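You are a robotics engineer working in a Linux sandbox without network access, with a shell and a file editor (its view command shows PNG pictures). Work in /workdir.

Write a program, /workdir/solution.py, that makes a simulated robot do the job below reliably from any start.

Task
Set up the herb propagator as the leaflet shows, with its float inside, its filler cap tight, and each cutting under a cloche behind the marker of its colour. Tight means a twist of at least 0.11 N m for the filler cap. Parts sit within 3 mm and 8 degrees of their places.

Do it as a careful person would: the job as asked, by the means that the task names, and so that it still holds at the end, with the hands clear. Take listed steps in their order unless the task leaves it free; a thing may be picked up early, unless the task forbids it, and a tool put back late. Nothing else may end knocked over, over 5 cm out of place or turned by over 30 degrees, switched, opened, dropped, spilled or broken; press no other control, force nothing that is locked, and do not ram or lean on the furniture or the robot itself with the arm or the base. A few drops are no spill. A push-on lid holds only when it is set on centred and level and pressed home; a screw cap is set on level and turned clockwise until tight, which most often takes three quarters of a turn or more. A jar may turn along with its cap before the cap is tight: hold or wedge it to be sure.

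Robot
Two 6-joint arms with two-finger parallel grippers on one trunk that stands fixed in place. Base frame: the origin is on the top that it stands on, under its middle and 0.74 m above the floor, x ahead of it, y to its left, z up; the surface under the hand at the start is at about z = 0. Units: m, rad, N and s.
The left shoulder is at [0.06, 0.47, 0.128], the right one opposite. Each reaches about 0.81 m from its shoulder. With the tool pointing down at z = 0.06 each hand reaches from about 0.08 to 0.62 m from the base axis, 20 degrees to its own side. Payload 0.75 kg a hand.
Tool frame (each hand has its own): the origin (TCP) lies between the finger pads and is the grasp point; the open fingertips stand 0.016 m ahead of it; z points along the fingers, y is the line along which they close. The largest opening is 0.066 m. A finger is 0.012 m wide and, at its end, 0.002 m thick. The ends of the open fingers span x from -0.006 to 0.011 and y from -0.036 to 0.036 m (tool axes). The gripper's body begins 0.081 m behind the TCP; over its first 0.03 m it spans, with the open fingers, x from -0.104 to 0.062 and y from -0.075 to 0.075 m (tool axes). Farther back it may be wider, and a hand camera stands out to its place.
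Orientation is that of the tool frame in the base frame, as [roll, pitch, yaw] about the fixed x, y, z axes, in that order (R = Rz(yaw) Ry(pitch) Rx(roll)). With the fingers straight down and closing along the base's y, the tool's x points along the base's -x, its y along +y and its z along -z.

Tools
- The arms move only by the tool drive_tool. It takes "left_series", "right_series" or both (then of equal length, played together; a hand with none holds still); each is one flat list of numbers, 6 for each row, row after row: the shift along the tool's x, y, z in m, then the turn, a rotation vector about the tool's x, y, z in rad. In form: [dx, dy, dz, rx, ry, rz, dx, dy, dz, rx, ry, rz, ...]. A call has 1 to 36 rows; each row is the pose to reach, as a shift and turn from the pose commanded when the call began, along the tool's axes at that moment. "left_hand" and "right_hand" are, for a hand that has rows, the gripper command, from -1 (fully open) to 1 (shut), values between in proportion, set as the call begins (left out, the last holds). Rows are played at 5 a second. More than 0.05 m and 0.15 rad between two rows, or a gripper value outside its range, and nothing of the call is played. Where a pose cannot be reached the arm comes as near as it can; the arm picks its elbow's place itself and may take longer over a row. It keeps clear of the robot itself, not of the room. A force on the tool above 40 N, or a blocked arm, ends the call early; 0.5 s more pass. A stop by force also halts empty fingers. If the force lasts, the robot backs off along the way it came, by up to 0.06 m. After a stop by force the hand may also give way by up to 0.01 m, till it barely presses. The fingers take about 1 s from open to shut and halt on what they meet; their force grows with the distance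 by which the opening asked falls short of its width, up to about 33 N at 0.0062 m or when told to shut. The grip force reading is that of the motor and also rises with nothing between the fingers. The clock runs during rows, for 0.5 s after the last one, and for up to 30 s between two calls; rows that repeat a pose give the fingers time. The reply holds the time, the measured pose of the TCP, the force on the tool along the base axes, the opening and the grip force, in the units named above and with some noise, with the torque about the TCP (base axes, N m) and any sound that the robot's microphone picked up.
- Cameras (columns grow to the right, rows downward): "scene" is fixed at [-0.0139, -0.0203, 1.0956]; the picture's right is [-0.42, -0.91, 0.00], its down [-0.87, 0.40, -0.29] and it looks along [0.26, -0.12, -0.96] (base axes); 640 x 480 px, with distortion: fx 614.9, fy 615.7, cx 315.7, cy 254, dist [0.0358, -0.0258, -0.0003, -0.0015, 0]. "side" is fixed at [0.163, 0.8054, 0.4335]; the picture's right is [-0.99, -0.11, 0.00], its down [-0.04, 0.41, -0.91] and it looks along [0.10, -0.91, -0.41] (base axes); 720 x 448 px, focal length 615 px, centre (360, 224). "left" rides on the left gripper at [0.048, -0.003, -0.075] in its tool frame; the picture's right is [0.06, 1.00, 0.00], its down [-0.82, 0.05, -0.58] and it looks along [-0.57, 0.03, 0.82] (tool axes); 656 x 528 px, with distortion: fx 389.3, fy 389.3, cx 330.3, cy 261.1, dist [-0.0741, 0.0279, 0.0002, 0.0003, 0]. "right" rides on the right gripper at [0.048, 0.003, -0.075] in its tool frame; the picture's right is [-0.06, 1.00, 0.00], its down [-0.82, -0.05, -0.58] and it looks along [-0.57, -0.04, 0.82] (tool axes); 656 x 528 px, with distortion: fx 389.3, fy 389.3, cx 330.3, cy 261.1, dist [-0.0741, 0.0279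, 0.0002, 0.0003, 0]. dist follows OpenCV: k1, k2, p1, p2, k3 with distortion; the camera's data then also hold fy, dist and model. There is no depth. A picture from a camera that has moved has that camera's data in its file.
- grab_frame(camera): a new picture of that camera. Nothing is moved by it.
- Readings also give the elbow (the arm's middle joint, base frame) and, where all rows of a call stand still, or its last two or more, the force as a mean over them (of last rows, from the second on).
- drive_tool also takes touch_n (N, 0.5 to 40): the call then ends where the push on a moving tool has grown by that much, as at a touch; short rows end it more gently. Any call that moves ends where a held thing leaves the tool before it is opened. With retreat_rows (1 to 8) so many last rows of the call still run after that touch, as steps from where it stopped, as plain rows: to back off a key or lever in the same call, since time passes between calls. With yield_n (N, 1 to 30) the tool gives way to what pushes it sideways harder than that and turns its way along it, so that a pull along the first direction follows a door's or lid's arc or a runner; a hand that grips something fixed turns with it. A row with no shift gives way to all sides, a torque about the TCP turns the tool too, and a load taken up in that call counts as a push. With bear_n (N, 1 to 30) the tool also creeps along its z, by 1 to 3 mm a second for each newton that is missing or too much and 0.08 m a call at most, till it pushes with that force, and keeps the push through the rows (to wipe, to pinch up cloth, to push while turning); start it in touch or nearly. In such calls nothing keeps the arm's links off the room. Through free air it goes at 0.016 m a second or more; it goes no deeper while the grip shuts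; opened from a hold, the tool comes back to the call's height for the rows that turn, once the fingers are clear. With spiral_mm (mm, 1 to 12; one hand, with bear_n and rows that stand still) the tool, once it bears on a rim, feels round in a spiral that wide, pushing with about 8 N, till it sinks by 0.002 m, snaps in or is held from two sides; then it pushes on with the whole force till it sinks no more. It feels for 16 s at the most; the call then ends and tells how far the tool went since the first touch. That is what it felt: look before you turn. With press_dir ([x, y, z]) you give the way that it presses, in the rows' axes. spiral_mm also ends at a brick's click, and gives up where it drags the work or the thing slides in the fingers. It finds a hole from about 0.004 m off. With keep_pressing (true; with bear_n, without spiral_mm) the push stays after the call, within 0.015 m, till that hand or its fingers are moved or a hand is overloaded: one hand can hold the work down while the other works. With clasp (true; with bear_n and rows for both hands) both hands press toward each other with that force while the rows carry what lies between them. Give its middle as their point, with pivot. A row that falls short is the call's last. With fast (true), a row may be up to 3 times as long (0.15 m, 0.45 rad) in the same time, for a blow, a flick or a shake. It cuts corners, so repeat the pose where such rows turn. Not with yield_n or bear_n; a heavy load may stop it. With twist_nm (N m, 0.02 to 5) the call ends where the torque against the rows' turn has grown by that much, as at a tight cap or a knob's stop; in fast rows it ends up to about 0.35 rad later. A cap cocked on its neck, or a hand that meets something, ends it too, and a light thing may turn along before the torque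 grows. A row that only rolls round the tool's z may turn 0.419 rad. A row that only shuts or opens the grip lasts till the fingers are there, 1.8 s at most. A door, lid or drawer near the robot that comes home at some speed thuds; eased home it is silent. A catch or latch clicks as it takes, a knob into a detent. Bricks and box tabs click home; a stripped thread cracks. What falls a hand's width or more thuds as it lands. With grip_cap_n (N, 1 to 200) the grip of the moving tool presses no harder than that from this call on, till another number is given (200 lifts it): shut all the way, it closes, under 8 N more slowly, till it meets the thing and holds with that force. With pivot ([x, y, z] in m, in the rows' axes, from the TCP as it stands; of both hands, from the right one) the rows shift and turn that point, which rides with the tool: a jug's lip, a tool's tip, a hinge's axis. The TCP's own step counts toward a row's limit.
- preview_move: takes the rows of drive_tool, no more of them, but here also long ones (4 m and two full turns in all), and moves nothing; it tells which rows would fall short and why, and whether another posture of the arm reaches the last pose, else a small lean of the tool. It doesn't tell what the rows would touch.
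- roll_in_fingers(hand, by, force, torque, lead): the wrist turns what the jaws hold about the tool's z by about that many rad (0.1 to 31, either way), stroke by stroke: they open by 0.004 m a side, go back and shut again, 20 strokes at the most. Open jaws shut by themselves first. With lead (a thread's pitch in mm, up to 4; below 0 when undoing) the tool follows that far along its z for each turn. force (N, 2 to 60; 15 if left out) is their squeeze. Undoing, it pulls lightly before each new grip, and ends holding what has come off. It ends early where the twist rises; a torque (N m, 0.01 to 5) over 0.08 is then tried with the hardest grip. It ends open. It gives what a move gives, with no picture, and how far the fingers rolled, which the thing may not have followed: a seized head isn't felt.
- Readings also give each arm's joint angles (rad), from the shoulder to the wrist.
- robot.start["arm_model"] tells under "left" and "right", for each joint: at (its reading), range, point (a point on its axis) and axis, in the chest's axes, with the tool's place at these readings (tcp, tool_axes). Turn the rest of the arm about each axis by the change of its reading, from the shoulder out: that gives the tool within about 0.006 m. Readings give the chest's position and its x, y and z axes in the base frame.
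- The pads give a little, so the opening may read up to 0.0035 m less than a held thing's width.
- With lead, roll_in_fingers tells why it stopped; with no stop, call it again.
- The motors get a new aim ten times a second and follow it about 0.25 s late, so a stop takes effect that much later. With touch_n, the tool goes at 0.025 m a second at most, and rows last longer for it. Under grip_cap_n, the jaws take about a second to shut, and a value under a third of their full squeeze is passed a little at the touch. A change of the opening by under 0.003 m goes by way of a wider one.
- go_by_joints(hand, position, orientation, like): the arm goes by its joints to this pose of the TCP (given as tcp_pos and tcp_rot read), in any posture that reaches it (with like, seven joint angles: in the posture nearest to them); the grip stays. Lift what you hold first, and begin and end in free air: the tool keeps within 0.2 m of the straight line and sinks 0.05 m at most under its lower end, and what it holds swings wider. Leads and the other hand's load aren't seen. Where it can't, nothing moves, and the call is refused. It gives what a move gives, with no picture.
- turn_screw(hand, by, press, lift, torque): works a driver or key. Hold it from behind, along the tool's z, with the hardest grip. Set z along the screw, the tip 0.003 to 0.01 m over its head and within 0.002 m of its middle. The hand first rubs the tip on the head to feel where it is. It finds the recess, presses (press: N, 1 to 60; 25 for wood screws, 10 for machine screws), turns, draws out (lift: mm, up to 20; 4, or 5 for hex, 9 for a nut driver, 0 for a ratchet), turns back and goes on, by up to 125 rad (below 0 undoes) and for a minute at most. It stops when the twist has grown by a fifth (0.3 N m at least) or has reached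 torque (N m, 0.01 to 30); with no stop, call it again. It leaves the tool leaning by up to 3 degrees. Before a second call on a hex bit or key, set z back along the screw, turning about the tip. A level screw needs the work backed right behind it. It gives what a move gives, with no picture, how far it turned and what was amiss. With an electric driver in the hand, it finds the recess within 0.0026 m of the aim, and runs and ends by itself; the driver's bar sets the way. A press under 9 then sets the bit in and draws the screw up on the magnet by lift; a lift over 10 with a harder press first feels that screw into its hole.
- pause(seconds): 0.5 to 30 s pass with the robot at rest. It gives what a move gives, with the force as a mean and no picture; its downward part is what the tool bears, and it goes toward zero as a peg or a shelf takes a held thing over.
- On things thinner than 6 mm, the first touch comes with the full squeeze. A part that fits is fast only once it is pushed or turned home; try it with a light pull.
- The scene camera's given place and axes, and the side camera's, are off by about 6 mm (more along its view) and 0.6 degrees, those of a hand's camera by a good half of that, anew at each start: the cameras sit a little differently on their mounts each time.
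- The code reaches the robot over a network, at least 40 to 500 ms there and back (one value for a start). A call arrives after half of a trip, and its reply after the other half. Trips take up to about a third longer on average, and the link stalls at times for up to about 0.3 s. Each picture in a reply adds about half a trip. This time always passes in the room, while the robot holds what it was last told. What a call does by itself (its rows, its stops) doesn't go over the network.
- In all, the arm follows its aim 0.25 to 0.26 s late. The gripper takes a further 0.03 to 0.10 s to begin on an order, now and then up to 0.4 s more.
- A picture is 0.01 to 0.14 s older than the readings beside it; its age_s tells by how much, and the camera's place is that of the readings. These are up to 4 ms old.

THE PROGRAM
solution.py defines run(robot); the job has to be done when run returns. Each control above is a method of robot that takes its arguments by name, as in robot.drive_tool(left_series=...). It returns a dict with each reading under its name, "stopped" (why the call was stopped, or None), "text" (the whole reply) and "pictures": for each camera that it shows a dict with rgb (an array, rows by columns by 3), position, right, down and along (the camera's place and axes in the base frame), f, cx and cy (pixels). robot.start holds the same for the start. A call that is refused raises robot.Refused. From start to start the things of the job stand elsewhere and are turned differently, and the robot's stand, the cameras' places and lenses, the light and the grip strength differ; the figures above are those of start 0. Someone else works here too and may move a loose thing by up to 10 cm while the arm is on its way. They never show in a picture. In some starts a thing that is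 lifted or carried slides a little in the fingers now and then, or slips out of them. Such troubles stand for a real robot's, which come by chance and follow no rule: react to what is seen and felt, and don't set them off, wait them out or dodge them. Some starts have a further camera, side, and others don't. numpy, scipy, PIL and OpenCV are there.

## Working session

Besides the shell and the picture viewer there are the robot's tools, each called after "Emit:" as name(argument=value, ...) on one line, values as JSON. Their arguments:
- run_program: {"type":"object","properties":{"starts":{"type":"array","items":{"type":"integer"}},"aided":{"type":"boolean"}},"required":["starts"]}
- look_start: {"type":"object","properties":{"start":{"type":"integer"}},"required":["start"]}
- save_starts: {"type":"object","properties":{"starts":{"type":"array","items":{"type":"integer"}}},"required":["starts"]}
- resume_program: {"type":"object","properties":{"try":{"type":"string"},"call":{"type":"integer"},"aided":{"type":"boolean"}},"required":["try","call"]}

Start 0 reads:
t: 0.0
left_tcp_pos: [0.3453, 0.0705, 0.2242]
left_tcp_rot: [3.128, -0.011, 3.138]
left_force: [0.0, 0.2, -0.3]
left_ft_torque: [0.0, 0.0, 0.03]
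left_width: 0.0662
left_grasp_force: 0.1
left_joint angles: [0.951, 0.524, 0.0, 0.826, 0.0, 1.81, 0.946]
left_elbow: [0.176, 0.3052, 0.3584]
right_tcp_pos: [0.3121, -0.2784, 0.3109]
right_tcp_rot: [-3.133, -0.011, -3.136]
right_force: [0.1, 0.1, -0.4]
right_ft_torque: [0.04, 0.0, 0.02]
right_width: 0.066
right_grasp_force: 0.1
right_joint angles: [0.651, -0.098, 0.0, 1.405, -0.002, 1.848, 0.644]
right_elbow: [0.0858, -0.4506, 0.4309]
chest position: [-0.0002, 0.0001, 0.128]
chest axes: [[1.0, 0.0004, 0.0], [-0.0004, 1.0, 0.0], [0.0, 0.0, 1.0]]
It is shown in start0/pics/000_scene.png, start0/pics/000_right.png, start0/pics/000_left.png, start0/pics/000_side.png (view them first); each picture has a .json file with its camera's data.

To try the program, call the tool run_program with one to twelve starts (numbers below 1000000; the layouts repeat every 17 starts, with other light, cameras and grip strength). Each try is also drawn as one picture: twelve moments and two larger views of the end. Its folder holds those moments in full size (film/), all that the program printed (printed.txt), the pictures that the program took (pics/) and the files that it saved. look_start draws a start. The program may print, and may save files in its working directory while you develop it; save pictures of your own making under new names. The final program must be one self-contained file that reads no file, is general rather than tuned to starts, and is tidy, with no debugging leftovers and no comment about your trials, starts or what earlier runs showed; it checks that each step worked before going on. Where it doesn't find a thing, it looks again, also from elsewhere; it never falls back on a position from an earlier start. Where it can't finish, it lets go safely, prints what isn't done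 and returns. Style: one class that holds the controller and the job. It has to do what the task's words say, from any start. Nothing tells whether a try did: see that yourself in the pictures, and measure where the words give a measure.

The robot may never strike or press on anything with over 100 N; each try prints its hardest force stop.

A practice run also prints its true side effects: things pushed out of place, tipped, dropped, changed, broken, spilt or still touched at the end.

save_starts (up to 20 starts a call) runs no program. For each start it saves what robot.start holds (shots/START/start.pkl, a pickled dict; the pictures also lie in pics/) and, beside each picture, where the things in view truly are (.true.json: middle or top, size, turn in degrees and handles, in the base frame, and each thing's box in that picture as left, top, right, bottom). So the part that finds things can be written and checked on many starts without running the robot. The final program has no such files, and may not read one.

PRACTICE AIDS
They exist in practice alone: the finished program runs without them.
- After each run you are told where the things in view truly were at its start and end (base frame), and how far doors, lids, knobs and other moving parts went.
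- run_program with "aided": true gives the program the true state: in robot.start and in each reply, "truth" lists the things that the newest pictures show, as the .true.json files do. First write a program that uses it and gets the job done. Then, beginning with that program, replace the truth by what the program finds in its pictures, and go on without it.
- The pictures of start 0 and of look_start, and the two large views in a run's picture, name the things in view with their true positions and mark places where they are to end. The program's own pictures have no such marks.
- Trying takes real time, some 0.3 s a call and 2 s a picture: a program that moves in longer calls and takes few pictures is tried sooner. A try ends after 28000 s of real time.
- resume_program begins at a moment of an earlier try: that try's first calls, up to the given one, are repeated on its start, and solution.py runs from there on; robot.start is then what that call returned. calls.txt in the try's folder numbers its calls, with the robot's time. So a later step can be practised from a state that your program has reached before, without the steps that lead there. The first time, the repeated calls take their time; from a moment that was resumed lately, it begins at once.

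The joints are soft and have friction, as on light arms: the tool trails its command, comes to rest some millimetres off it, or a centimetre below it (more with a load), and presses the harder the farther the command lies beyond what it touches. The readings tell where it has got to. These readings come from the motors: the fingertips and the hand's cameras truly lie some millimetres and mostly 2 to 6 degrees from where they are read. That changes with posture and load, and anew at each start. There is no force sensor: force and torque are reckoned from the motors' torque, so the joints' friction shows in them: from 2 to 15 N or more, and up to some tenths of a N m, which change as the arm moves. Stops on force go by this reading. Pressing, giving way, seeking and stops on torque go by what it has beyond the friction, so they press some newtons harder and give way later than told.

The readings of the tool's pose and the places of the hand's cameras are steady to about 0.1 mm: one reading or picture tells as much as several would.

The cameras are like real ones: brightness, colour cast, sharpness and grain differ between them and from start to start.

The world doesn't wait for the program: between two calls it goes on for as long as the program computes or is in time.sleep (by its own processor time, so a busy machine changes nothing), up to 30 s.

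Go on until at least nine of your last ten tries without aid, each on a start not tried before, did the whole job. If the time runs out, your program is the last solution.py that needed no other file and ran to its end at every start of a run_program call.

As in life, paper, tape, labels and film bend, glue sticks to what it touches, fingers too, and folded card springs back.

```bash
cd /workdir && ls -laR . | head -50 && cat start0/pics/*.json && nproc && free -g && python3 -c "import cv2, numpy, scipy; print(cv2.__version__, numpy.__version__, scipy.__version__)"
```

```text
.:
total 16
drwxr-xr-x  4 agent agent 4096 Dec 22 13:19 .
drwxr-xr-x 22 root  root  4096 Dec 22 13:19 ..
drwxr-xr-x  2 agent agent 4096 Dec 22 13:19 pics
drwxr-xr-x  3 agent agent 4096 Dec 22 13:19 start0

./pics:
total 8
drwxr-xr-x 2 agent agent 4096 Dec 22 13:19 .
drwxr-xr-x 4 agent agent 4096 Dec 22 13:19 ..

./start0:
total 12
drwxr-xr-x 3 agent agent 4096 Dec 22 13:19 .
drwxr-xr-x 4 agent agent 4096 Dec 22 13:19 ..
drwxr-xr-x 2 agent agent 4096 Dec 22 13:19 pics

./start0/pics:
total 1780
drwxr-xr-x 2 agent agent   4096 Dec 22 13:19 .
drwxr-xr-x 3 agent agent   4096 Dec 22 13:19 ..
-rw-r--r-- 1 agent agent    274 Jan  1  1970 000_left.json
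-rw-r--r-- 1 agent agent 415066 Jan  1  1970 000_left.png
-rw-r--r-- 1 agent agent    278 Jan  1  1970 000_right.json
-rw-r--r-- 1 agent agent 400629 Jan  1  1970 000_right.png
-rw-r--r-- 1 agent agent    280 Jan  1  1970 000_scene.json
-rw-r--r-- 1 agent agent 464437 Jan  1  1970 000_scene.png
-rw-r--r-- 1 agent agent    196 Jan  1  1970 000_side.json
-rw-r--r-- 1 agent agent 511783 Jan  1  1970 000_side.png
{"position": [0.2978, 0.067, 0.2994], "right": [-0.0561, 0.9983, 0.0148], "down": [0.8224, 0.0378, 0.5678], "along": [0.5662, 0.0441, -0.823], "f": 389.3, "cx": 330.3, "cy": 261.1, "fy": 389.3, "dist": [-0.0741, 0.0279, 0.0002, 0.0003, 0], "model": "radial", "age_s": 0.052}{"position": [0.2657, -0.2759, 0.3864], "right": [0.0551, 0.9985, -0.0096], "down": [0.8227, -0.0399, 0.567], "along": [0.5657, -0.0391, -0.8237], "f": 389.3, "cx": 330.3, "cy": 261.1, "fy": 389.3, "dist": [-0.0741, 0.0279, 0.0002, 0.0003, 0], "model": "radial", "age_s": 0.049}{"position": [-0.0139, -0.0203, 1.0956], "right": [-0.4225, -0.9064, 0.0], "down": [-0.8683, 0.4047, -0.2867], "along": [0.2599, -0.1211, -0.958], "f": 614.9, "cx": 315.7, "cy": 254.0, "fy": 615.7, "dist": [0.0358, -0.0258, -0.0003, -0.0015, 0], "model": "radial", "age_s": 0.114}{"position": [0.163, 0.8054, 0.4335], "right": [-0.9945, -0.1052, 0.0], "down": [-0.0429, 0.4055, -0.9131], "along": [0.096, -0.908, -0.4078], "f": 615.4, "cx": 360.0, "cy": 224.0, "age_s": 0.066}2
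               total        used        free      shared  buff/cache   available
Mem:               3           0           3           0           0           3
Swap:              0           0           0
4.12.0 2.3.5 1.16.1
```

View /workdir/start0/pics/000_scene.png

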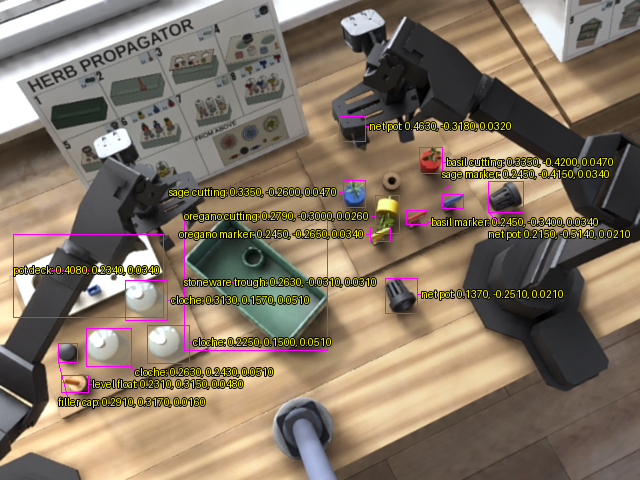

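View /workdir/start0/pics/000_right.png

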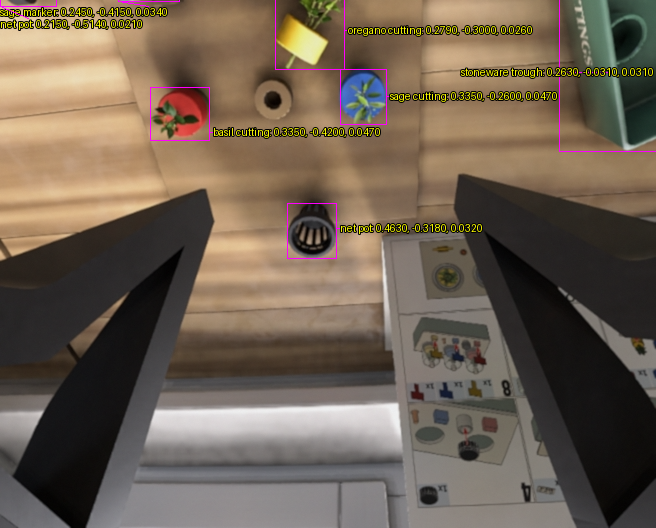

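View /workdir/start0/pics/000_left.png

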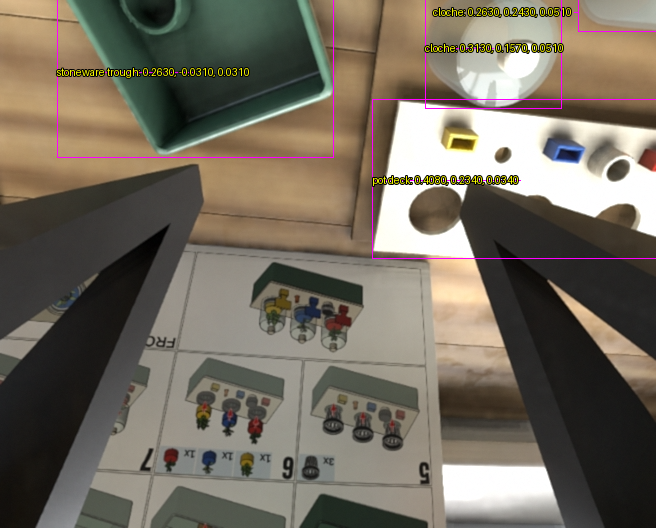

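View /workdir/start0/pics/000_side.png

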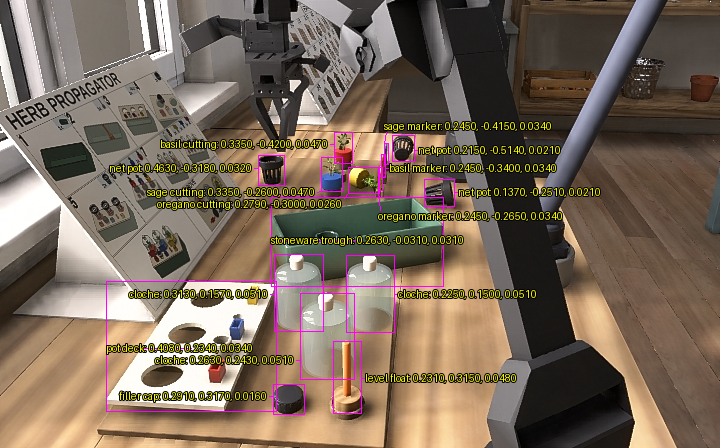

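Emit:
save_starts(starts=[0,1,2,3,4,5,6,7,8,9,10,11,12,13,14,15,16])

```text
shots/0: start.pkl, pics/000_scene.true.json, pics/000_right.true.json, pics/000_left.true.json, pics/000_side.true.json
shots/1: start.pkl, pics/000_scene.true.json, pics/000_right.true.json, pics/000_left.true.json, pics/000_side.true.json
shots/2: start.pkl, pics/000_scene.true.json, pics/000_right.true.json, pics/000_left.true.json, pics/000_side.true.json
shots/3: start.pkl, pics/000_scene.true.json, pics/000_right.true.json, pics/000_left.true.json, pics/000_side.true.json
shots/4: start.pkl, pics/000_scene.true.json, pics/000_right.true.json, pics/000_left.true.json, pics/000_side.true.json
shots/5: start.pkl, pics/000_scene.true.json, pics/000_right.true.json, pics/000_left.true.json, pics/000_side.true.json
shots/6: start.pkl, pics/000_scene.true.json, pics/000_right.true.json, pics/000_left.true.json, pics/000_side.true.json
shots/7: start.pkl, pics/000_scene.true.json, pics/000_right.true.json, pics/000_left.true.json, pics/000_side.true.json
shots/8: start.pkl, pics/000_scene.true.json, pics/000_right.true.json, pics/000_left.true.json, pics/000_side.true.json
shots/9: start.pkl, pics/000_scene.true.json, pics/000_right.true.json, pics/000_left.true.json, pics/000_side.true.json
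shots/10: start.pkl, pics/000_scene.true.json, pics/000_right.true.json, pics/000_left.true.json, pics/000_side.true.json
shots/11: start.pkl, pics/000_scene.true.json, pics/000_right.true.json, pics/000_left.true.json, pics/000_side.true.json
shots/12: start.pkl, pics/000_scene.true.json, pics/000_right.true.json, pics/000_left.true.json, pics/000_side.true.json
shots/13: start.pkl, pics/000_scene.true.json, pics/000_right.true.json, pics/000_left.true.json, pics/000_side.true.json
shots/14: start.pkl, pics/000_scene.true.json, pics/000_right.true.json, pics/000_left.true.json, pics/000_side.true.json
shots/15: start.pkl, pics/000_scene.true.json, pics/000_right.true.json, pics/000_left.true.json, pics/000_side.true.json
shots/16: start.pkl, pics/000_scene.true.json, pics/000_right.true.json, pics/000_left.true.json, pics/000_side.true.json
```

Emit:
look_start(start=1)

```text
t: 0.0
left_tcp_pos: [0.3421, 0.0841, 0.225]
left_tcp_rot: [3.129, -0.009, 3.136]
left_force: [0.3, -0.5, 0.7]
left_ft_torque: [0.03, 0.01, -0.01]
left_width: 0.066
left_grasp_force: 0.1
left_joint angles: [0.939, 0.459, 0.0, 0.932, 0.0, 1.766, 0.934]
left_elbow: [0.1708, 0.32, 0.3708]
right_tcp_pos: [0.2842, -0.2101, 0.2897]
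right_tcp_rot: [-3.131, -0.009, -3.136]
right_force: [0.5, -0.2, 0.3]
right_ft_torque: [-0.02, -0.01, 0.02]
right_width: 0.0661
right_grasp_force: 0.1
right_joint angles: [0.859, -0.026, 0.0, 1.395, 0.0, 1.785, 0.853]
right_elbow: [0.0959, -0.4315, 0.4304]
chest position: [0.0001, -0.0, 0.1279]
chest axes: [[1.0, 0.0004, 0.0], [-0.0004, 1.0, 0.0], [0.0, 0.0, 1.0]]
pictures: runs/002_start1/pics/000_scene.png, runs/002_start1/pics/000_right.png, runs/002_start1/pics/000_left.png, runs/002_start1/pics/000_side.png
```

```bash
cd /workdir && cat shots/0/pics/000_scene.true.json; echo; cat shots/0/pics/000_side.true.json; echo; ls -R shots/0 runs; python3 -c "
import pickle
s=pickle.load(open('shots/0/start.pkl','rb'))
for k,v in s.items():
    if k!='pictures': print(k,':',v)
for k,v in s['pictures'].items():
    print(k,{a:(b if a!='rgb' else b.shape) for a,b in v.items()})
"; pip list 2>/dev/null; which gcc g++ cc clang
```

```text
{"time_s": 0.0, "things": [{"name": "stoneware trough", "centre": [0.263, -0.031, 0.031], "size": [0.236, 0.118, 0.062], "yaw": 24.0, "tilt": 0, "foot_top_z": [0.0, 0.062], "box": [184, 213, 327, 350]}, {"name": "level float", "centre": [0.231, 0.315, 0.048], "size": [0.028, 0.028, 0.08], "yaw": -89.0, "tilt": 0, "foot_top_z": [0.008, 0.088], "box": [61, 375, 88, 392]}, {"name": "pot deck", "centre": [0.408, 0.234, 0.034], "size": [0.236, 0.118, 0.033], "yaw": -89.0, "tilt": 0, "foot_top_z": [0.017, 0.05], "box": [13, 234, 163, 317]}, {"name": "net pot", "centre": [0.137, -0.251, 0.021], "size": [0.049, 0.049, 0.048], "yaw": -92.0, "tilt": 76, "foot_top_z": [-0.009, 0.05], "box": [385, 278, 417, 313]}, {"name": "basil cutting", "centre": [0.335, -0.42, 0.047], "size": [0.039, 0.039, 0.074], "yaw": -90.0, "tilt": 0, "foot_top_z": [0.01, 0.084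], "box": [419, 147, 442, 173]}, {"name": "basil marker", "centre": [0.245, -0.34, 0.034], "size": [0.038, 0.004, 0.052], "yaw": -90.0, "tilt": 0, "foot_top_z": [0.008, 0.06], "box": [406, 210, 427, 224]}, {"name": "cloche", "centre": [0.263, 0.243, 0.051], "size": [0.058, 0.058, 0.086], "yaw": -89.0, "tilt": 0, "foot_top_z": [0.008, 0.094], "box": [86, 328, 131, 366]}, {"name": "net pot", "centre": [0.463, -0.318, 0.032], "size": [0.049, 0.049, 0.048], "yaw": 117.0, "tilt": 0, "foot_top_z": [0.008, 0.056], "box": [339, 116, 365, 141]}, {"name": "sage cutting", "centre": [0.335, -0.26, 0.047], "size": [0.039, 0.039, 0.074], "yaw": -90.0, "tilt": 0, "foot_top_z": [0.01, 0.084], "box": [343, 180, 365, 207]}, {"name": "sage marker", "centre": [0.245, -0.415, 0.034], "size": [0.038, 0.004, 0.052], "yaw": -90.0, "tilt": 0, "foot_top_z": [0.008, 0.06], "box": [442, 194, 463, 208]}, {"name": "cloche", "centre": [0.225, 0.15, 0.051], "size": [0.058, 0.058, 0.086], "yaw": -89.0, "tilt": 0, "foot_top_z": [0.008, 0.094], "box": [147, 325, 189, 363]}, {"name": "net pot", "centre": [0.215, -0.514, 0.021], "size": [0.049, 0.049, 0.048], "yaw": -4.0, "tilt": 79, "foot_top_z": [-0.013, 0.055], "box": [488, 181, 523, 212]}, {"name": "oregano cutting", "centre": [0.279, -0.3, 0.026], "size": [0.039, 0.039, 0.074], "yaw": 57.0, "tilt": 93, "foot_top_z": [-0.002, 0.055], "box": [375, 195, 399, 233]}, {"name": "oregano marker", "centre": [0.245, -0.265, 0.034], "size": [0.038, 0.004, 0.052], "yaw": -90.0, "tilt": 0, "foot_top_z": [0.008, 0.06], "box": [370, 227, 390, 241]}, {"name": "cloche", "centre": [0.313, 0.157, 0.051], "size": [0.058, 0.058, 0.086], "yaw": -89.0, "tilt": 0, "foot_top_z": [0.008, 0.094], "box": [125, 280, 167, 320]}, {"name": "filler cap", "centre": [0.291, 0.317, 0.016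], "size": [0.03, 0.03, 0.015], "yaw": -89.0, "tilt": 0, "foot_top_z": [0.008, 0.023], "box": [58, 343, 77, 362]}]}
{"time_s": 0.0, "things": [{"name": "stoneware trough", "centre": [0.263, -0.031, 0.031], "size": [0.236, 0.118, 0.062], "yaw": 24.0, "tilt": 0, "foot_top_z": [0.0, 0.062], "box": [271, 197, 443, 286]}, {"name": "level float", "centre": [0.231, 0.315, 0.048], "size": [0.028, 0.028, 0.08], "yaw": -89.0, "tilt": 0, "foot_top_z": [0.008, 0.088], "box": [333, 341, 361, 413]}, {"name": "pot deck", "centre": [0.408, 0.234, 0.034], "size": [0.236, 0.118, 0.033], "yaw": -89.0, "tilt": 0, "foot_top_z": [0.017, 0.05], "box": [106, 281, 276, 411]}, {"name": "net pot", "centre": [0.137, -0.251, 0.021], "size": [0.049, 0.049, 0.048], "yaw": -92.0, "tilt": 76, "foot_top_z": [-0.009, 0.05], "box": [424, 179, 454, 206]}, {"name": "basil cutting", "centre": [0.335, -0.42, 0.047], "size": [0.039, 0.039, 0.074], "yaw": -90.0, "tilt": 0, "foot_top_z": [0.01, 0.084], "box": [334, 132, 352, 163]}, {"name": "basil marker", "centre": [0.245, -0.34, 0.034], "size": [0.038, 0.004, 0.052], "yaw": -90.0, "tilt": 0, "foot_top_z": [0.008, 0.06], "box": [381, 154, 385, 177]}, {"name": "cloche", "centre": [0.263, 0.243, 0.051], "size": [0.058, 0.058, 0.086], "yaw": -89.0, "tilt": 0, "foot_top_z": [0.008, 0.094], "box": [300, 293, 354, 379]}, {"name": "net pot", "centre": [0.463, -0.318, 0.032], "size": [0.049, 0.049, 0.048], "yaw": 117.0, "tilt": 0, "foot_top_z": [0.008, 0.056], "box": [258, 155, 284, 185]}, {"name": "sage cutting", "centre": [0.335, -0.26, 0.047], "size": [0.039, 0.039, 0.074], "yaw": -90.0, "tilt": 0, "foot_top_z": [0.01, 0.084], "box": [321, 157, 342, 191]}, {"name": "sage marker", "centre": [0.245, -0.415, 0.034], "size": [0.038, 0.004, 0.052], "yaw": -90.0, "tilt": 0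, "foot_top_z": [0.008, 0.06], "box": [384, 143, 388, 164]}, {"name": "cloche", "centre": [0.225, 0.15, 0.051], "size": [0.058, 0.058, 0.086], "yaw": -89.0, "tilt": 0, "foot_top_z": [0.008, 0.094], "box": [346, 255, 394, 332]}, {"name": "net pot", "centre": [0.215, -0.514, 0.021], "size": [0.049, 0.049, 0.048], "yaw": -4.0, "tilt": 79, "foot_top_z": [-0.013, 0.055], "box": [392, 135, 414, 161]}, {"name": "oregano cutting", "centre": [0.279, -0.3, 0.026], "size": [0.039, 0.039, 0.074], "yaw": 57.0, "tilt": 93, "foot_top_z": [-0.002, 0.055], "box": [348, 167, 379, 193]}, {"name": "oregano marker", "centre": [0.245, -0.265, 0.034], "size": [0.038, 0.004, 0.052], "yaw": -90.0, "tilt": 0, "foot_top_z": [0.008, 0.06], "box": [378, 167, 382, 190]}, {"name": "cloche", "centre": [0.313, 0.157, 0.051], "size": [0.058, 0.058, 0.086], "yaw": -89.0, "tilt": 0, "foot_top_z": [0.008, 0.094], "box": [274, 254, 323, 331]}, {"name": "filler cap", "centre": [0.291, 0.317, 0.016], "size": [0.03, 0.03, 0.015], "yaw": -89.0, "tilt": 0, "foot_top_z": [0.008, 0.023], "box": [273, 384, 304, 414]}]}
runs:
002_start1

runs/002_start1:
pics

runs/002_start1/pics:
000_left.json
000_left.png
000_right.json
000_right.png
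000_scene.json
000_scene.png
000_side.json
000_side.png

shots/0:
pics
start.pkl

shots/0/pics:
000_left.json
000_left.png
000_left.true.json
000_right.json
000_right.png
000_right.true.json
000_scene.json
000_scene.png
000_scene.true.json
000_side.json
000_side.png
000_side.true.json
stopped : None
text : t: 0.0
left_tcp_pos: [0.3453, 0.0705, 0.2242]
left_tcp_rot: [3.128, -0.011, 3.138]
left_force: [0.0, 0.2, -0.3]
left_ft_torque: [0.0, 0.0, 0.03]
left_width: 0.0662
left_grasp_force: 0.1
left_joint angles: [0.951, 0.524, 0.0, 0.826, 0.0, 1.81, 0.946]
left_elbow: [0.176, 0.3052, 0.3584]
right_tcp_pos: [0.3121, -0.2784, 0.3109]
right_tcp_rot: [-3.133, -0.011, -3.136]
right_force: [0.1, 0.1, -0.4]
right_ft_torque: [0.04, 0.0, 0.02]
right_width: 0.066
right_grasp_force: 0.1
right_joint angles: [0.651, -0.098, 0.0, 1.405, -0.002, 1.848, 0.644]
right_elbow: [0.0858, -0.4506, 0.4309]
chest position: [-0.0002, 0.0001, 0.128]
chest axes: [[1.0, 0.0004, 0.0], [-0.0004, 1.0, 0.0], [0.0, 0.0, 1.0]]
t : 0.0
left_tcp_pos : [0.3453, 0.0705, 0.2242]
left_tcp_rot : [3.128, -0.011, 3.138]
left_force : [0.0, 0.2, -0.3]
left_ft_torque : [0.0, 0.0, 0.03]
left_width : 0.0662
left_grasp_force : 0.1
left_joint angles : [0.951, 0.524, 0.0, 0.826, 0.0, 1.81, 0.946]
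left_elbow : [0.176, 0.3052, 0.3584]
right_tcp_pos : [0.3121, -0.2784, 0.3109]
right_tcp_rot : [-3.133, -0.011, -3.136]
right_force : [0.1, 0.1, -0.4]
right_ft_torque : [0.04, 0.0, 0.02]
right_width : 0.066
right_grasp_force : 0.1
right_joint angles : [0.651, -0.098, 0.0, 1.405, -0.002, 1.848, 0.644]
right_elbow : [0.0858, -0.4506, 0.4309]
chest position : [-0.0002, 0.0001, 0.128]
chest axes : [[1.0, 0.0004, 0.0], [-0.0004, 1.0, 0.0], [0.0, 0.0, 1.0]]
arm_model : {'left': {'at': [0.95086, 0.52395, 0.0, 0.82554, 0.00052, 1.80938, 0.94614], 'range': [[-3.05433, 3.05433], [-1.81514, 1.22173], [0.0, 0.0], [0.03491, 3.10669], [-3.05433, 3.05433], [-1.8326, 2.19911], [-3.05433, 3.05433]], 'point': [[0.06, 0.47, -0.048], [0.06, 0.47, 0.0], [0.06, 0.47, 0.0], [0.1772, 0.3059, 0.23], [0.2905, 0.1471, 0.2739], [0.3472, 0.0677, 0.2959], [0.3461, 0.0691, 0.1911]], 'axis': [[0.0, 0.0, -1.0], [0.8139, 0.581, 0.0], [0.0, 0.0, 0.0], [0.8139, 0.581, 0.0], [-0.5669, 0.794, -0.2196], [0.8139, 0.5809, -0.0005], [0.0104, -0.0137, 0.9999]], 'slides': [False, False, False, False, False, False, False], 'tcp': [0.3452, 0.0704, 0.0962], 'tool_axes': [[-0.9999, 0.0039, 0.0097], [0.004, 0.9999, 0.0137], [-0.0096, 0.0137, -0.9999]]}, 'right': {'at': [0.65066, -0.09844, 0.0, 1.40534, -0.00122, 1.849, 0.6449], 'range': [[-3.05433, 3.05433], [-1.81514, 1.22173], [0.0, 0.0], [0.03491, 3.10669], [-3.05433, 3.05433], [-1.8326, 2.19911], [-3.05433, 3.05433]], 'point': [[0.06, -0.47, -0.048], [0.06, -0.47, 0.0], [0.06, -0.47, 0.0], [0.0837, -0.4519, 0.3044], [0.2373, -0.335, 0.3566], [0.3141, -0.2765, 0.3827], [0.313, -0.2775, 0.2779]], 'axis': [[0.0, 0.0, 1.0], [-0.6057, 0.7957, 0.0], [0.0, 0.0, 0.0], [-0.6057, 0.7957, 0.0], [0.7681, 0.5848, 0.2608], [-0.6055, 0.7958, -0.0011], [-0.0108, -0.0096, -0.9999]],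 'slides': [False, False, False, False, False, False, False], 'tcp': [0.3121, -0.2784, 0.1829], 'tool_axes': [[-0.9999, -0.0047, 0.0101], [-0.0048, 0.9999, -0.0096], [-0.01, -0.0096, -0.9999]]}}
scene {'position': array([-0.0139, -0.0203,  1.0956]), 'right': array([-0.4225, -0.9064,  0.    ]), 'down': array([-0.8683,  0.4047, -0.2867]), 'along': array([ 0.2599, -0.1211, -0.958 ]), 'f': 614.9, 'cx': 315.7, 'cy': 254.0, 'fy': 615.7, 'dist': array([ 0.0358, -0.0258, -0.0003, -0.0015,  0.    ]), 'model': 'radial', 'age_s': 0.114, 'rgb': (480, 640, 3)}
right {'position': array([ 0.2657, -0.2759,  0.3864]), 'right': array([ 0.0551,  0.9985, -0.0096]), 'down': array([ 0.8227, -0.0399,  0.567 ]), 'along': array([ 0.5657, -0.0391, -0.8237]), 'f': 389.3, 'cx': 330.3, 'cy': 261.1, 'fy': 389.3, 'dist': array([-0.0741,  0.0279,  0.0002,  0.0003,  0.    ]), 'model': 'radial', 'age_s': 0.049, 'rgb': (528, 656, 3)}
left {'position': array([0.2978, 0.067 , 0.2994]), 'right': array([-0.0561,  0.9983,  0.0148]), 'down': array([0.8224, 0.0378, 0.5678]), 'along': array([ 0.5662,  0.0441, -0.823 ]), 'f': 389.3, 'cx': 330.3, 'cy': 261.1, 'fy': 389.3, 'dist': array([-0.0741,  0.0279,  0.0002,  0.0003,  0.    ]), 'model': 'radial', 'age_s': 0.052, 'rgb': (528, 656, 3)}
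side {'position': array([0.163 , 0.8054, 0.4335]), 'right': array([-0.9945, -0.1052,  0.    ]), 'down': array([-0.0429,  0.4055, -0.9131]), 'along': array([ 0.096 , -0.908 , -0.4078]), 'f': 615.4, 'cx': 360.0, 'cy': 224.0, 'age_s': 0.066, 'rgb': (448, 720, 3)}which: no gcc in (/usr/local/sbin:/usr/local/bin:/usr/sbin:/usr/bin:/sbin:/bin)
which: no g++ in (/usr/local/sbin:/usr/local/bin:/usr/sbin:/usr/bin:/sbin:/bin)
which: no cc in (/usr/local/sbin:/usr/local/bin:/usr/sbin:/usr/bin:/sbin:/bin)
which: no clang in (/usr/local/sbin:/usr/local/bin:/usr/sbin:/usr/bin:/sbin:/bin)
```

View /workdir/runs/002_start1/pics/000_scene.png

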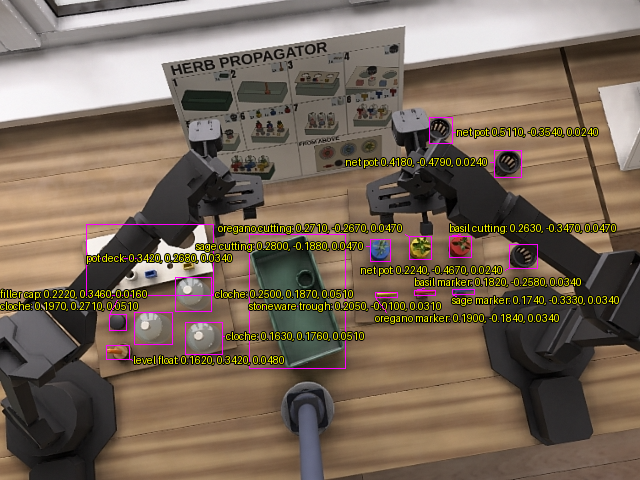

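View /workdir/runs/002_start1/pics/000_side.png

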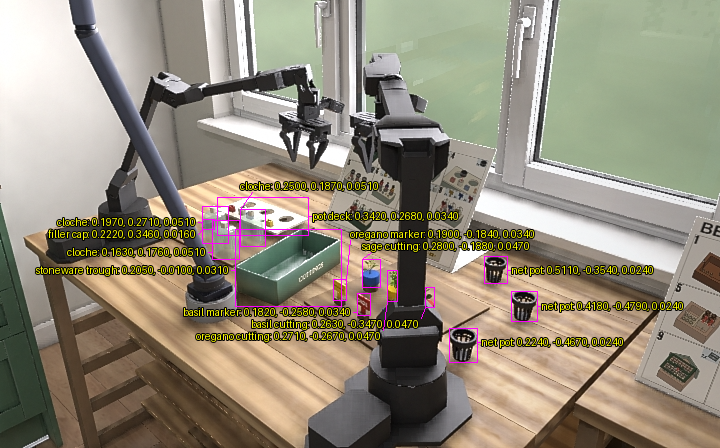

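```bash
cd /workdir && mkdir -p dev tmp && cat > dev/mont.py <<'E'
import cv2, numpy as np, sys
def mont(ims, cols, out, scale=1.0):
    ims=[cv2.imread(i) if isinstance(i,str) else i for i in ims]
    h=max(i.shape[0] for i in ims); w=max(i.shape[1] for i in ims)
    rows=(len(ims)+cols-1)//cols
    M=np.zeros((rows*h,cols*w,3),np.uint8)
    for k,i in enumerate(ims):
        M[(k//cols)*h:(k//cols)*h+i.shape[0],(k%cols)*w:(k%cols)*w+i.shape[1]]=i
    if scale!=1: M=cv2.resize(M,None,fx=scale,fy=scale,interpolation=cv2.INTER_AREA if scale<1 else cv2.INTER_CUBIC)
    cv2.imwrite(out,M)
if __name__=='__main__':
    mont(sys.argv[4:],int(sys.argv[2]),sys.argv[1],float(sys.argv[3]))
E
python3 dev/mont.py tmp/m1.jpg 3 1 shots/{0,1,2,3,4,5,6,7,8}/pics/000_scene.png
python3 dev/mont.py tmp/m2.jpg 3 1 shots/{9,10,11,12,13,14,15,16}/pics/000_scene.png
python3 - <<'E'
import json,glob
for s in range(17):
    T={}
    for f in glob.glob(f'/workdir/shots/{s}/pics/*.true.json'):
        for t in json.load(open(f))['things']:
            T[(t['name'],tuple(t['centre']))]=t
    print('start',s,len(T))
    out=[]
    for k in sorted(T):
        t=T[k]
        if t['name'] in('net pot','stoneware trough','pot deck') or t['tilt']>0:
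            out.append(f"{t['name'][-8:]} {t['centre']} y{t['yaw']:.0f} t{t['tilt']}")
    print('  ',' | '.join(out))
    print('   ',sorted(set((k[0][-6:],tuple(T[k]['size'])) for k in T)))
E
```

```text
start 0 16
   net pot [0.137, -0.251, 0.021] y-92 t76 | net pot [0.215, -0.514, 0.021] y-4 t79 | net pot [0.463, -0.318, 0.032] y117 t0 |  cutting [0.279, -0.3, 0.026] y57 t93 | pot deck [0.408, 0.234, 0.034] y-89 t0 | e trough [0.263, -0.031, 0.031] y24 t0
    [(' float', (0.028, 0.028, 0.08)), ('cloche', (0.058, 0.058, 0.086)), ('er cap', (0.03, 0.03, 0.015)), ('et pot', (0.049, 0.049, 0.048)), ('marker', (0.038, 0.004, 0.052)), ('t deck', (0.236, 0.118, 0.033)), ('trough', (0.236, 0.118, 0.062)), ('utting', (0.039, 0.039, 0.074))]
start 1 16
   net pot [0.224, -0.467, 0.024] y-137 t0 | net pot [0.418, -0.479, 0.024] y-137 t0 | net pot [0.511, -0.354, 0.024] y-77 t0 | pot deck [0.342, 0.268, 0.034] y-86 t0 | e trough [0.205, -0.01, 0.031] y10 t0
    [(' float', (0.028, 0.028, 0.08)), ('cloche', (0.058, 0.058, 0.086)), ('er cap', (0.03, 0.03, 0.015)), ('et pot', (0.049, 0.049, 0.048)), ('marker', (0.038, 0.004, 0.052)), ('t deck', (0.236, 0.118, 0.033)), ('trough', (0.236, 0.118, 0.062)), ('utting', (0.039, 0.039, 0.074))]
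start 2 16
   net pot [0.1, -0.154, 0.024] y139 t0 | net pot [0.144, -0.05, 0.021] y-132 t77 | net pot [0.549, -0.243, 0.024] y22 t0 |  cutting [0.31, -0.18, 0.047] y-68 t5 | pot deck [0.43, 0.469, 0.029] y91 t6 | e trough [0.293, 0.148, 0.031] y-10 t0
    [(' float', (0.028, 0.028, 0.08)), ('cloche', (0.058, 0.058, 0.086)), ('er cap', (0.03, 0.03, 0.015)), ('et pot', (0.049, 0.049, 0.048)), ('marker', (0.038, 0.004, 0.052)), ('t deck', (0.236, 0.118, 0.033)), ('trough', (0.236, 0.118, 0.062)), ('utting', (0.039, 0.039, 0.074))]
start 3 16
   net pot [0.192, -0.112, 0.024] y124 t0 | net pot [0.427, -0.527, 0.021] y-5 t76 | net pot [0.529, -0.396, 0.024] y-123 t0 | pot deck [0.4, 0.353, 0.027] y-77 t5 | e trough [0.332, -0.052, 0.031] y-93 t0
    [(' float', (0.028, 0.028, 0.08)), ('cloche', (0.058, 0.058, 0.086)), ('er cap', (0.03, 0.03, 0.015)), ('et pot', (0.049, 0.049, 0.048)), ('marker', (0.038, 0.004, 0.052)), ('t deck', (0.236, 0.118, 0.033)), ('trough', (0.236, 0.118, 0.062)), ('utting', (0.039, 0.039, 0.074))]
start 4 16
   net pot [0.058, -0.303, 0.024] y90 t0 | net pot [0.32, -0.136, 0.024] y100 t0 | net pot [0.412, -0.28, 0.032] y119 t0 |  cutting [0.3, -0.299, 0.047] y14 t1 | pot deck [0.352, 0.283, 0.034] y-90 t0 | e trough [0.257, -0.007, 0.031] y176 t0
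    [(' float', (0.028, 0.028, 0.08)), ('cloche', (0.058, 0.058, 0.086)), ('er cap', (0.03, 0.03, 0.015)), ('et pot', (0.049, 0.049, 0.048)), ('marker', (0.038, 0.004, 0.052)), ('t deck', (0.236, 0.118, 0.033)), ('trough', (0.236, 0.118, 0.062)), ('utting', (0.039, 0.039, 0.074))]
start 5 16
   net pot [0.114, -0.189, 0.024] y43 t0 | net pot [0.527, -0.282, 0.021] y50 t77 | net pot [0.534, -0.386, 0.021] y-135 t78 |  cutting [0.266, -0.257, 0.026] y-43 t102 | pot deck [0.406, 0.326, 0.034] y-89 t0 | e trough [0.199, 0.042, 0.031] y47 t0
    [(' float', (0.028, 0.028, 0.08)), ('cloche', (0.058, 0.058, 0.086)), ('er cap', (0.03, 0.03, 0.015)), ('et pot', (0.049, 0.049, 0.048)), ('marker', (0.038, 0.004, 0.052)), ('t deck', (0.236, 0.118, 0.033)), ('trough', (0.236, 0.118, 0.062)), ('utting', (0.039, 0.039, 0.074))]
start 6 16
   net pot [0.2, -0.438, 0.024] y113 t0 | net pot [0.42, -0.231, 0.032] y-149 t0 | net pot [0.549, -0.253, 0.024] y-29 t0 | pot deck [0.398, 0.335, 0.034] y-89 t0 | e trough [0.261, 0.05, 0.031] y112 t0
    [(' float', (0.028, 0.028, 0.08)), ('cloche', (0.058, 0.058, 0.086)), ('er cap', (0.03, 0.03, 0.015)), ('et pot', (0.049, 0.049, 0.048)), ('marker', (0.038, 0.004, 0.052)), ('t deck', (0.236, 0.118, 0.033)), ('trough', (0.236, 0.118, 0.062)), ('utting', (0.039, 0.039, 0.074))]
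start 7 16
   net pot [0.403, -0.103, 0.024] y105 t0 | net pot [0.44, -0.483, 0.021] y-179 t76 | net pot [0.495, -0.303, 0.024] y-16 t0 | pot deck [0.444, 0.363, 0.027] y-1 t8 | e trough [0.23, -0.011, 0.031] y80 t0
    [(' float', (0.028, 0.028, 0.08)), ('cloche', (0.058, 0.058, 0.086)), ('er cap', (0.03, 0.03, 0.015)), ('et pot', (0.049, 0.049, 0.048)), ('marker', (0.038, 0.004, 0.052)), ('t deck', (0.236, 0.118, 0.033)), ('trough', (0.236, 0.118, 0.062)), ('utting', (0.039, 0.039, 0.074))]
start 8 16
    cutting [0.367, -0.304, 0.026] y-116 t104 | net pot [0.177, -0.035, 0.024] y7 t0 | net pot [0.275, -0.508, 0.024] y-53 t0 | net pot [0.511, -0.294, 0.024] y-68 t0 | pot deck [0.36, 0.28, 0.034] y-90 t0 | e trough [0.286, 0.008, 0.031] y-92 t0
    [(' float', (0.028, 0.028, 0.08)), ('cloche', (0.058, 0.058, 0.086)), ('er cap', (0.03, 0.03, 0.015)), ('et pot', (0.049, 0.049, 0.048)), ('marker', (0.038, 0.004, 0.052)), ('t deck', (0.236, 0.118, 0.033)), ('trough', (0.236, 0.118, 0.062)), ('utting', (0.039, 0.039, 0.074))]
start 9 16
   net pot [0.186, -0.252, 0.032] y-95 t0 | net pot [0.508, -0.352, 0.024] y-146 t0 | net pot [0.589, -0.307, 0.024] y0 t0 | pot deck [0.401, 0.24, 0.034] y-90 t0 | e trough [0.237, -0.038, 0.031] y-14 t0
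    [(' float', (0.028, 0.028, 0.08)), ('cloche', (0.058, 0.058, 0.086)), ('er cap', (0.03, 0.03, 0.015)), ('et pot', (0.049, 0.049, 0.048)), ('marker', (0.038, 0.004, 0.052)), ('t deck', (0.236, 0.118, 0.033)), ('trough', (0.236, 0.118, 0.062)), ('utting', (0.039, 0.039, 0.074))]
start 10 16
   net pot [0.088, -0.308, 0.021] y-105 t76 | net pot [0.2, -0.096, 0.024] y99 t0 | net pot [0.366, -0.101, 0.024] y-42 t0 | pot deck [0.346, 0.28, 0.034] y-84 t0 | e trough [0.276, 0.022, 0.031] y177 t0
    [(' float', (0.028, 0.028, 0.08)), ('cloche', (0.058, 0.058, 0.086)), ('er cap', (0.03, 0.03, 0.015)), ('et pot', (0.049, 0.049, 0.048)), ('marker', (0.038, 0.004, 0.052)), ('t deck', (0.236, 0.118, 0.033)), ('trough', (0.236, 0.118, 0.062)), ('utting', (0.039, 0.039, 0.074))]
start 11 16
   net pot [0.093, -0.244, 0.021] y96 t76 | net pot [0.145, -0.036, 0.024] y139 t0 | net pot [0.277, -0.429, 0.021] y-34 t79 | pot deck [0.353, 0.339, 0.034] y-86 t0 | e trough [0.32, 0.04, 0.031] y-84 t0
    [(' float', (0.028, 0.028, 0.08)), ('cloche', (0.058, 0.058, 0.086)), ('er cap', (0.03, 0.03, 0.015)), ('et pot', (0.049, 0.049, 0.048)), ('marker', (0.038, 0.004, 0.052)), ('t deck', (0.236, 0.118, 0.033)), ('trough', (0.236, 0.118, 0.062)), ('utting', (0.039, 0.039, 0.074))]
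start 12 16
   net pot [0.093, -0.327, 0.024] y-14 t0 | net pot [0.139, -0.239, 0.021] y-49 t78 | net pot [0.436, 0.068, 0.024] y20 t0 |  cutting [0.369, -0.348, 0.026] y35 t102 | pot deck [0.41, 0.28, 0.034] y-90 t0 | e trough [0.257, -0.004, 0.031] y-91 t0
    [(' board', (0.27, 0.28, 0.024)), (' float', (0.028, 0.028, 0.08)), ('cloche', (0.058, 0.058, 0.086)), ('er cap', (0.03, 0.03, 0.015)), ('et pot', (0.049, 0.049, 0.048)), ('marker', (0.038, 0.004, 0.052)), ('t deck', (0.236, 0.118, 0.033)), ('trough', (0.236, 0.118, 0.062)), ('utting', (0.039, 0.039, 0.074))]
start 13 16
   net pot [0.395, -0.415, 0.024] y101 t0 | net pot [0.441, -0.044, 0.021] y-141 t77 | net pot [0.486, -0.418, 0.021] y15 t76 | pot deck [0.41, 0.33, 0.034] y-90 t0 | e trough [0.217, 0.078, 0.031] y167 t0
    [(' float', (0.028, 0.028, 0.08)), ('cloche', (0.058, 0.058, 0.086)), ('er cap', (0.03, 0.03, 0.015)), ('et pot', (0.049, 0.049, 0.048)), ('marker', (0.038, 0.004, 0.052)), ('t deck', (0.236, 0.118, 0.033)), ('trough', (0.236, 0.118, 0.062)), ('utting', (0.039, 0.039, 0.074))]
start 14 16
   net pot [0.115, -0.235, 0.024] y40 t0 | net pot [0.438, -0.256, 0.032] y163 t0 | net pot [0.562, -0.326, 0.024] y-71 t0 | pot deck [0.397, 0.33, 0.034] y-88 t0 | e trough [0.181, 0.048, 0.031] y92 t0
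    [(' float', (0.028, 0.028, 0.08)), ('cloche', (0.058, 0.058, 0.086)), ('er cap', (0.03, 0.03, 0.015)), ('et pot', (0.049, 0.049, 0.048)), ('marker', (0.038, 0.004, 0.052)), ('t deck', (0.236, 0.118, 0.033)), ('trough', (0.236, 0.118, 0.062)), ('utting', (0.039, 0.039, 0.074))]
start 15 16
    cutting [0.341, -0.463, 0.018] y135 t105 | net pot [0.117, -0.297, 0.024] y83 t0 | net pot [0.14, -0.189, 0.021] y100 t79 | net pot [0.506, -0.312, 0.024] y-52 t0 | pot deck [0.401, 0.281, 0.034] y-91 t0 | e trough [0.26, -0.007, 0.031] y117 t0
    [(' float', (0.028, 0.028, 0.08)), ('cloche', (0.058, 0.058, 0.086)), ('er cap', (0.03, 0.03, 0.015)), ('et pot', (0.049, 0.049, 0.048)), ('marker', (0.038, 0.004, 0.052)), ('t deck', (0.236, 0.118, 0.033)), ('trough', (0.236, 0.118, 0.062)), ('utting', (0.039, 0.039, 0.074))]
start 16 16
   net pot [0.142, -0.287, 0.021] y-94 t79 | net pot [0.448, -0.156, 0.032] y98 t0 | net pot [0.534, -0.238, 0.021] y46 t77 | pot deck [0.404, 0.322, 0.034] y-91 t0 | e trough [0.265, 0.021, 0.031] y-165 t0
    [(' float', (0.028, 0.028, 0.08)), ('cloche', (0.058, 0.058, 0.086)), ('er cap', (0.03, 0.03, 0.015)), ('et pot', (0.049, 0.049, 0.048)), ('marker', (0.038, 0.004, 0.052)), ('t deck', (0.236, 0.118, 0.033)), ('trough', (0.236, 0.118, 0.062)), ('utting', (0.039, 0.039, 0.074))]
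```

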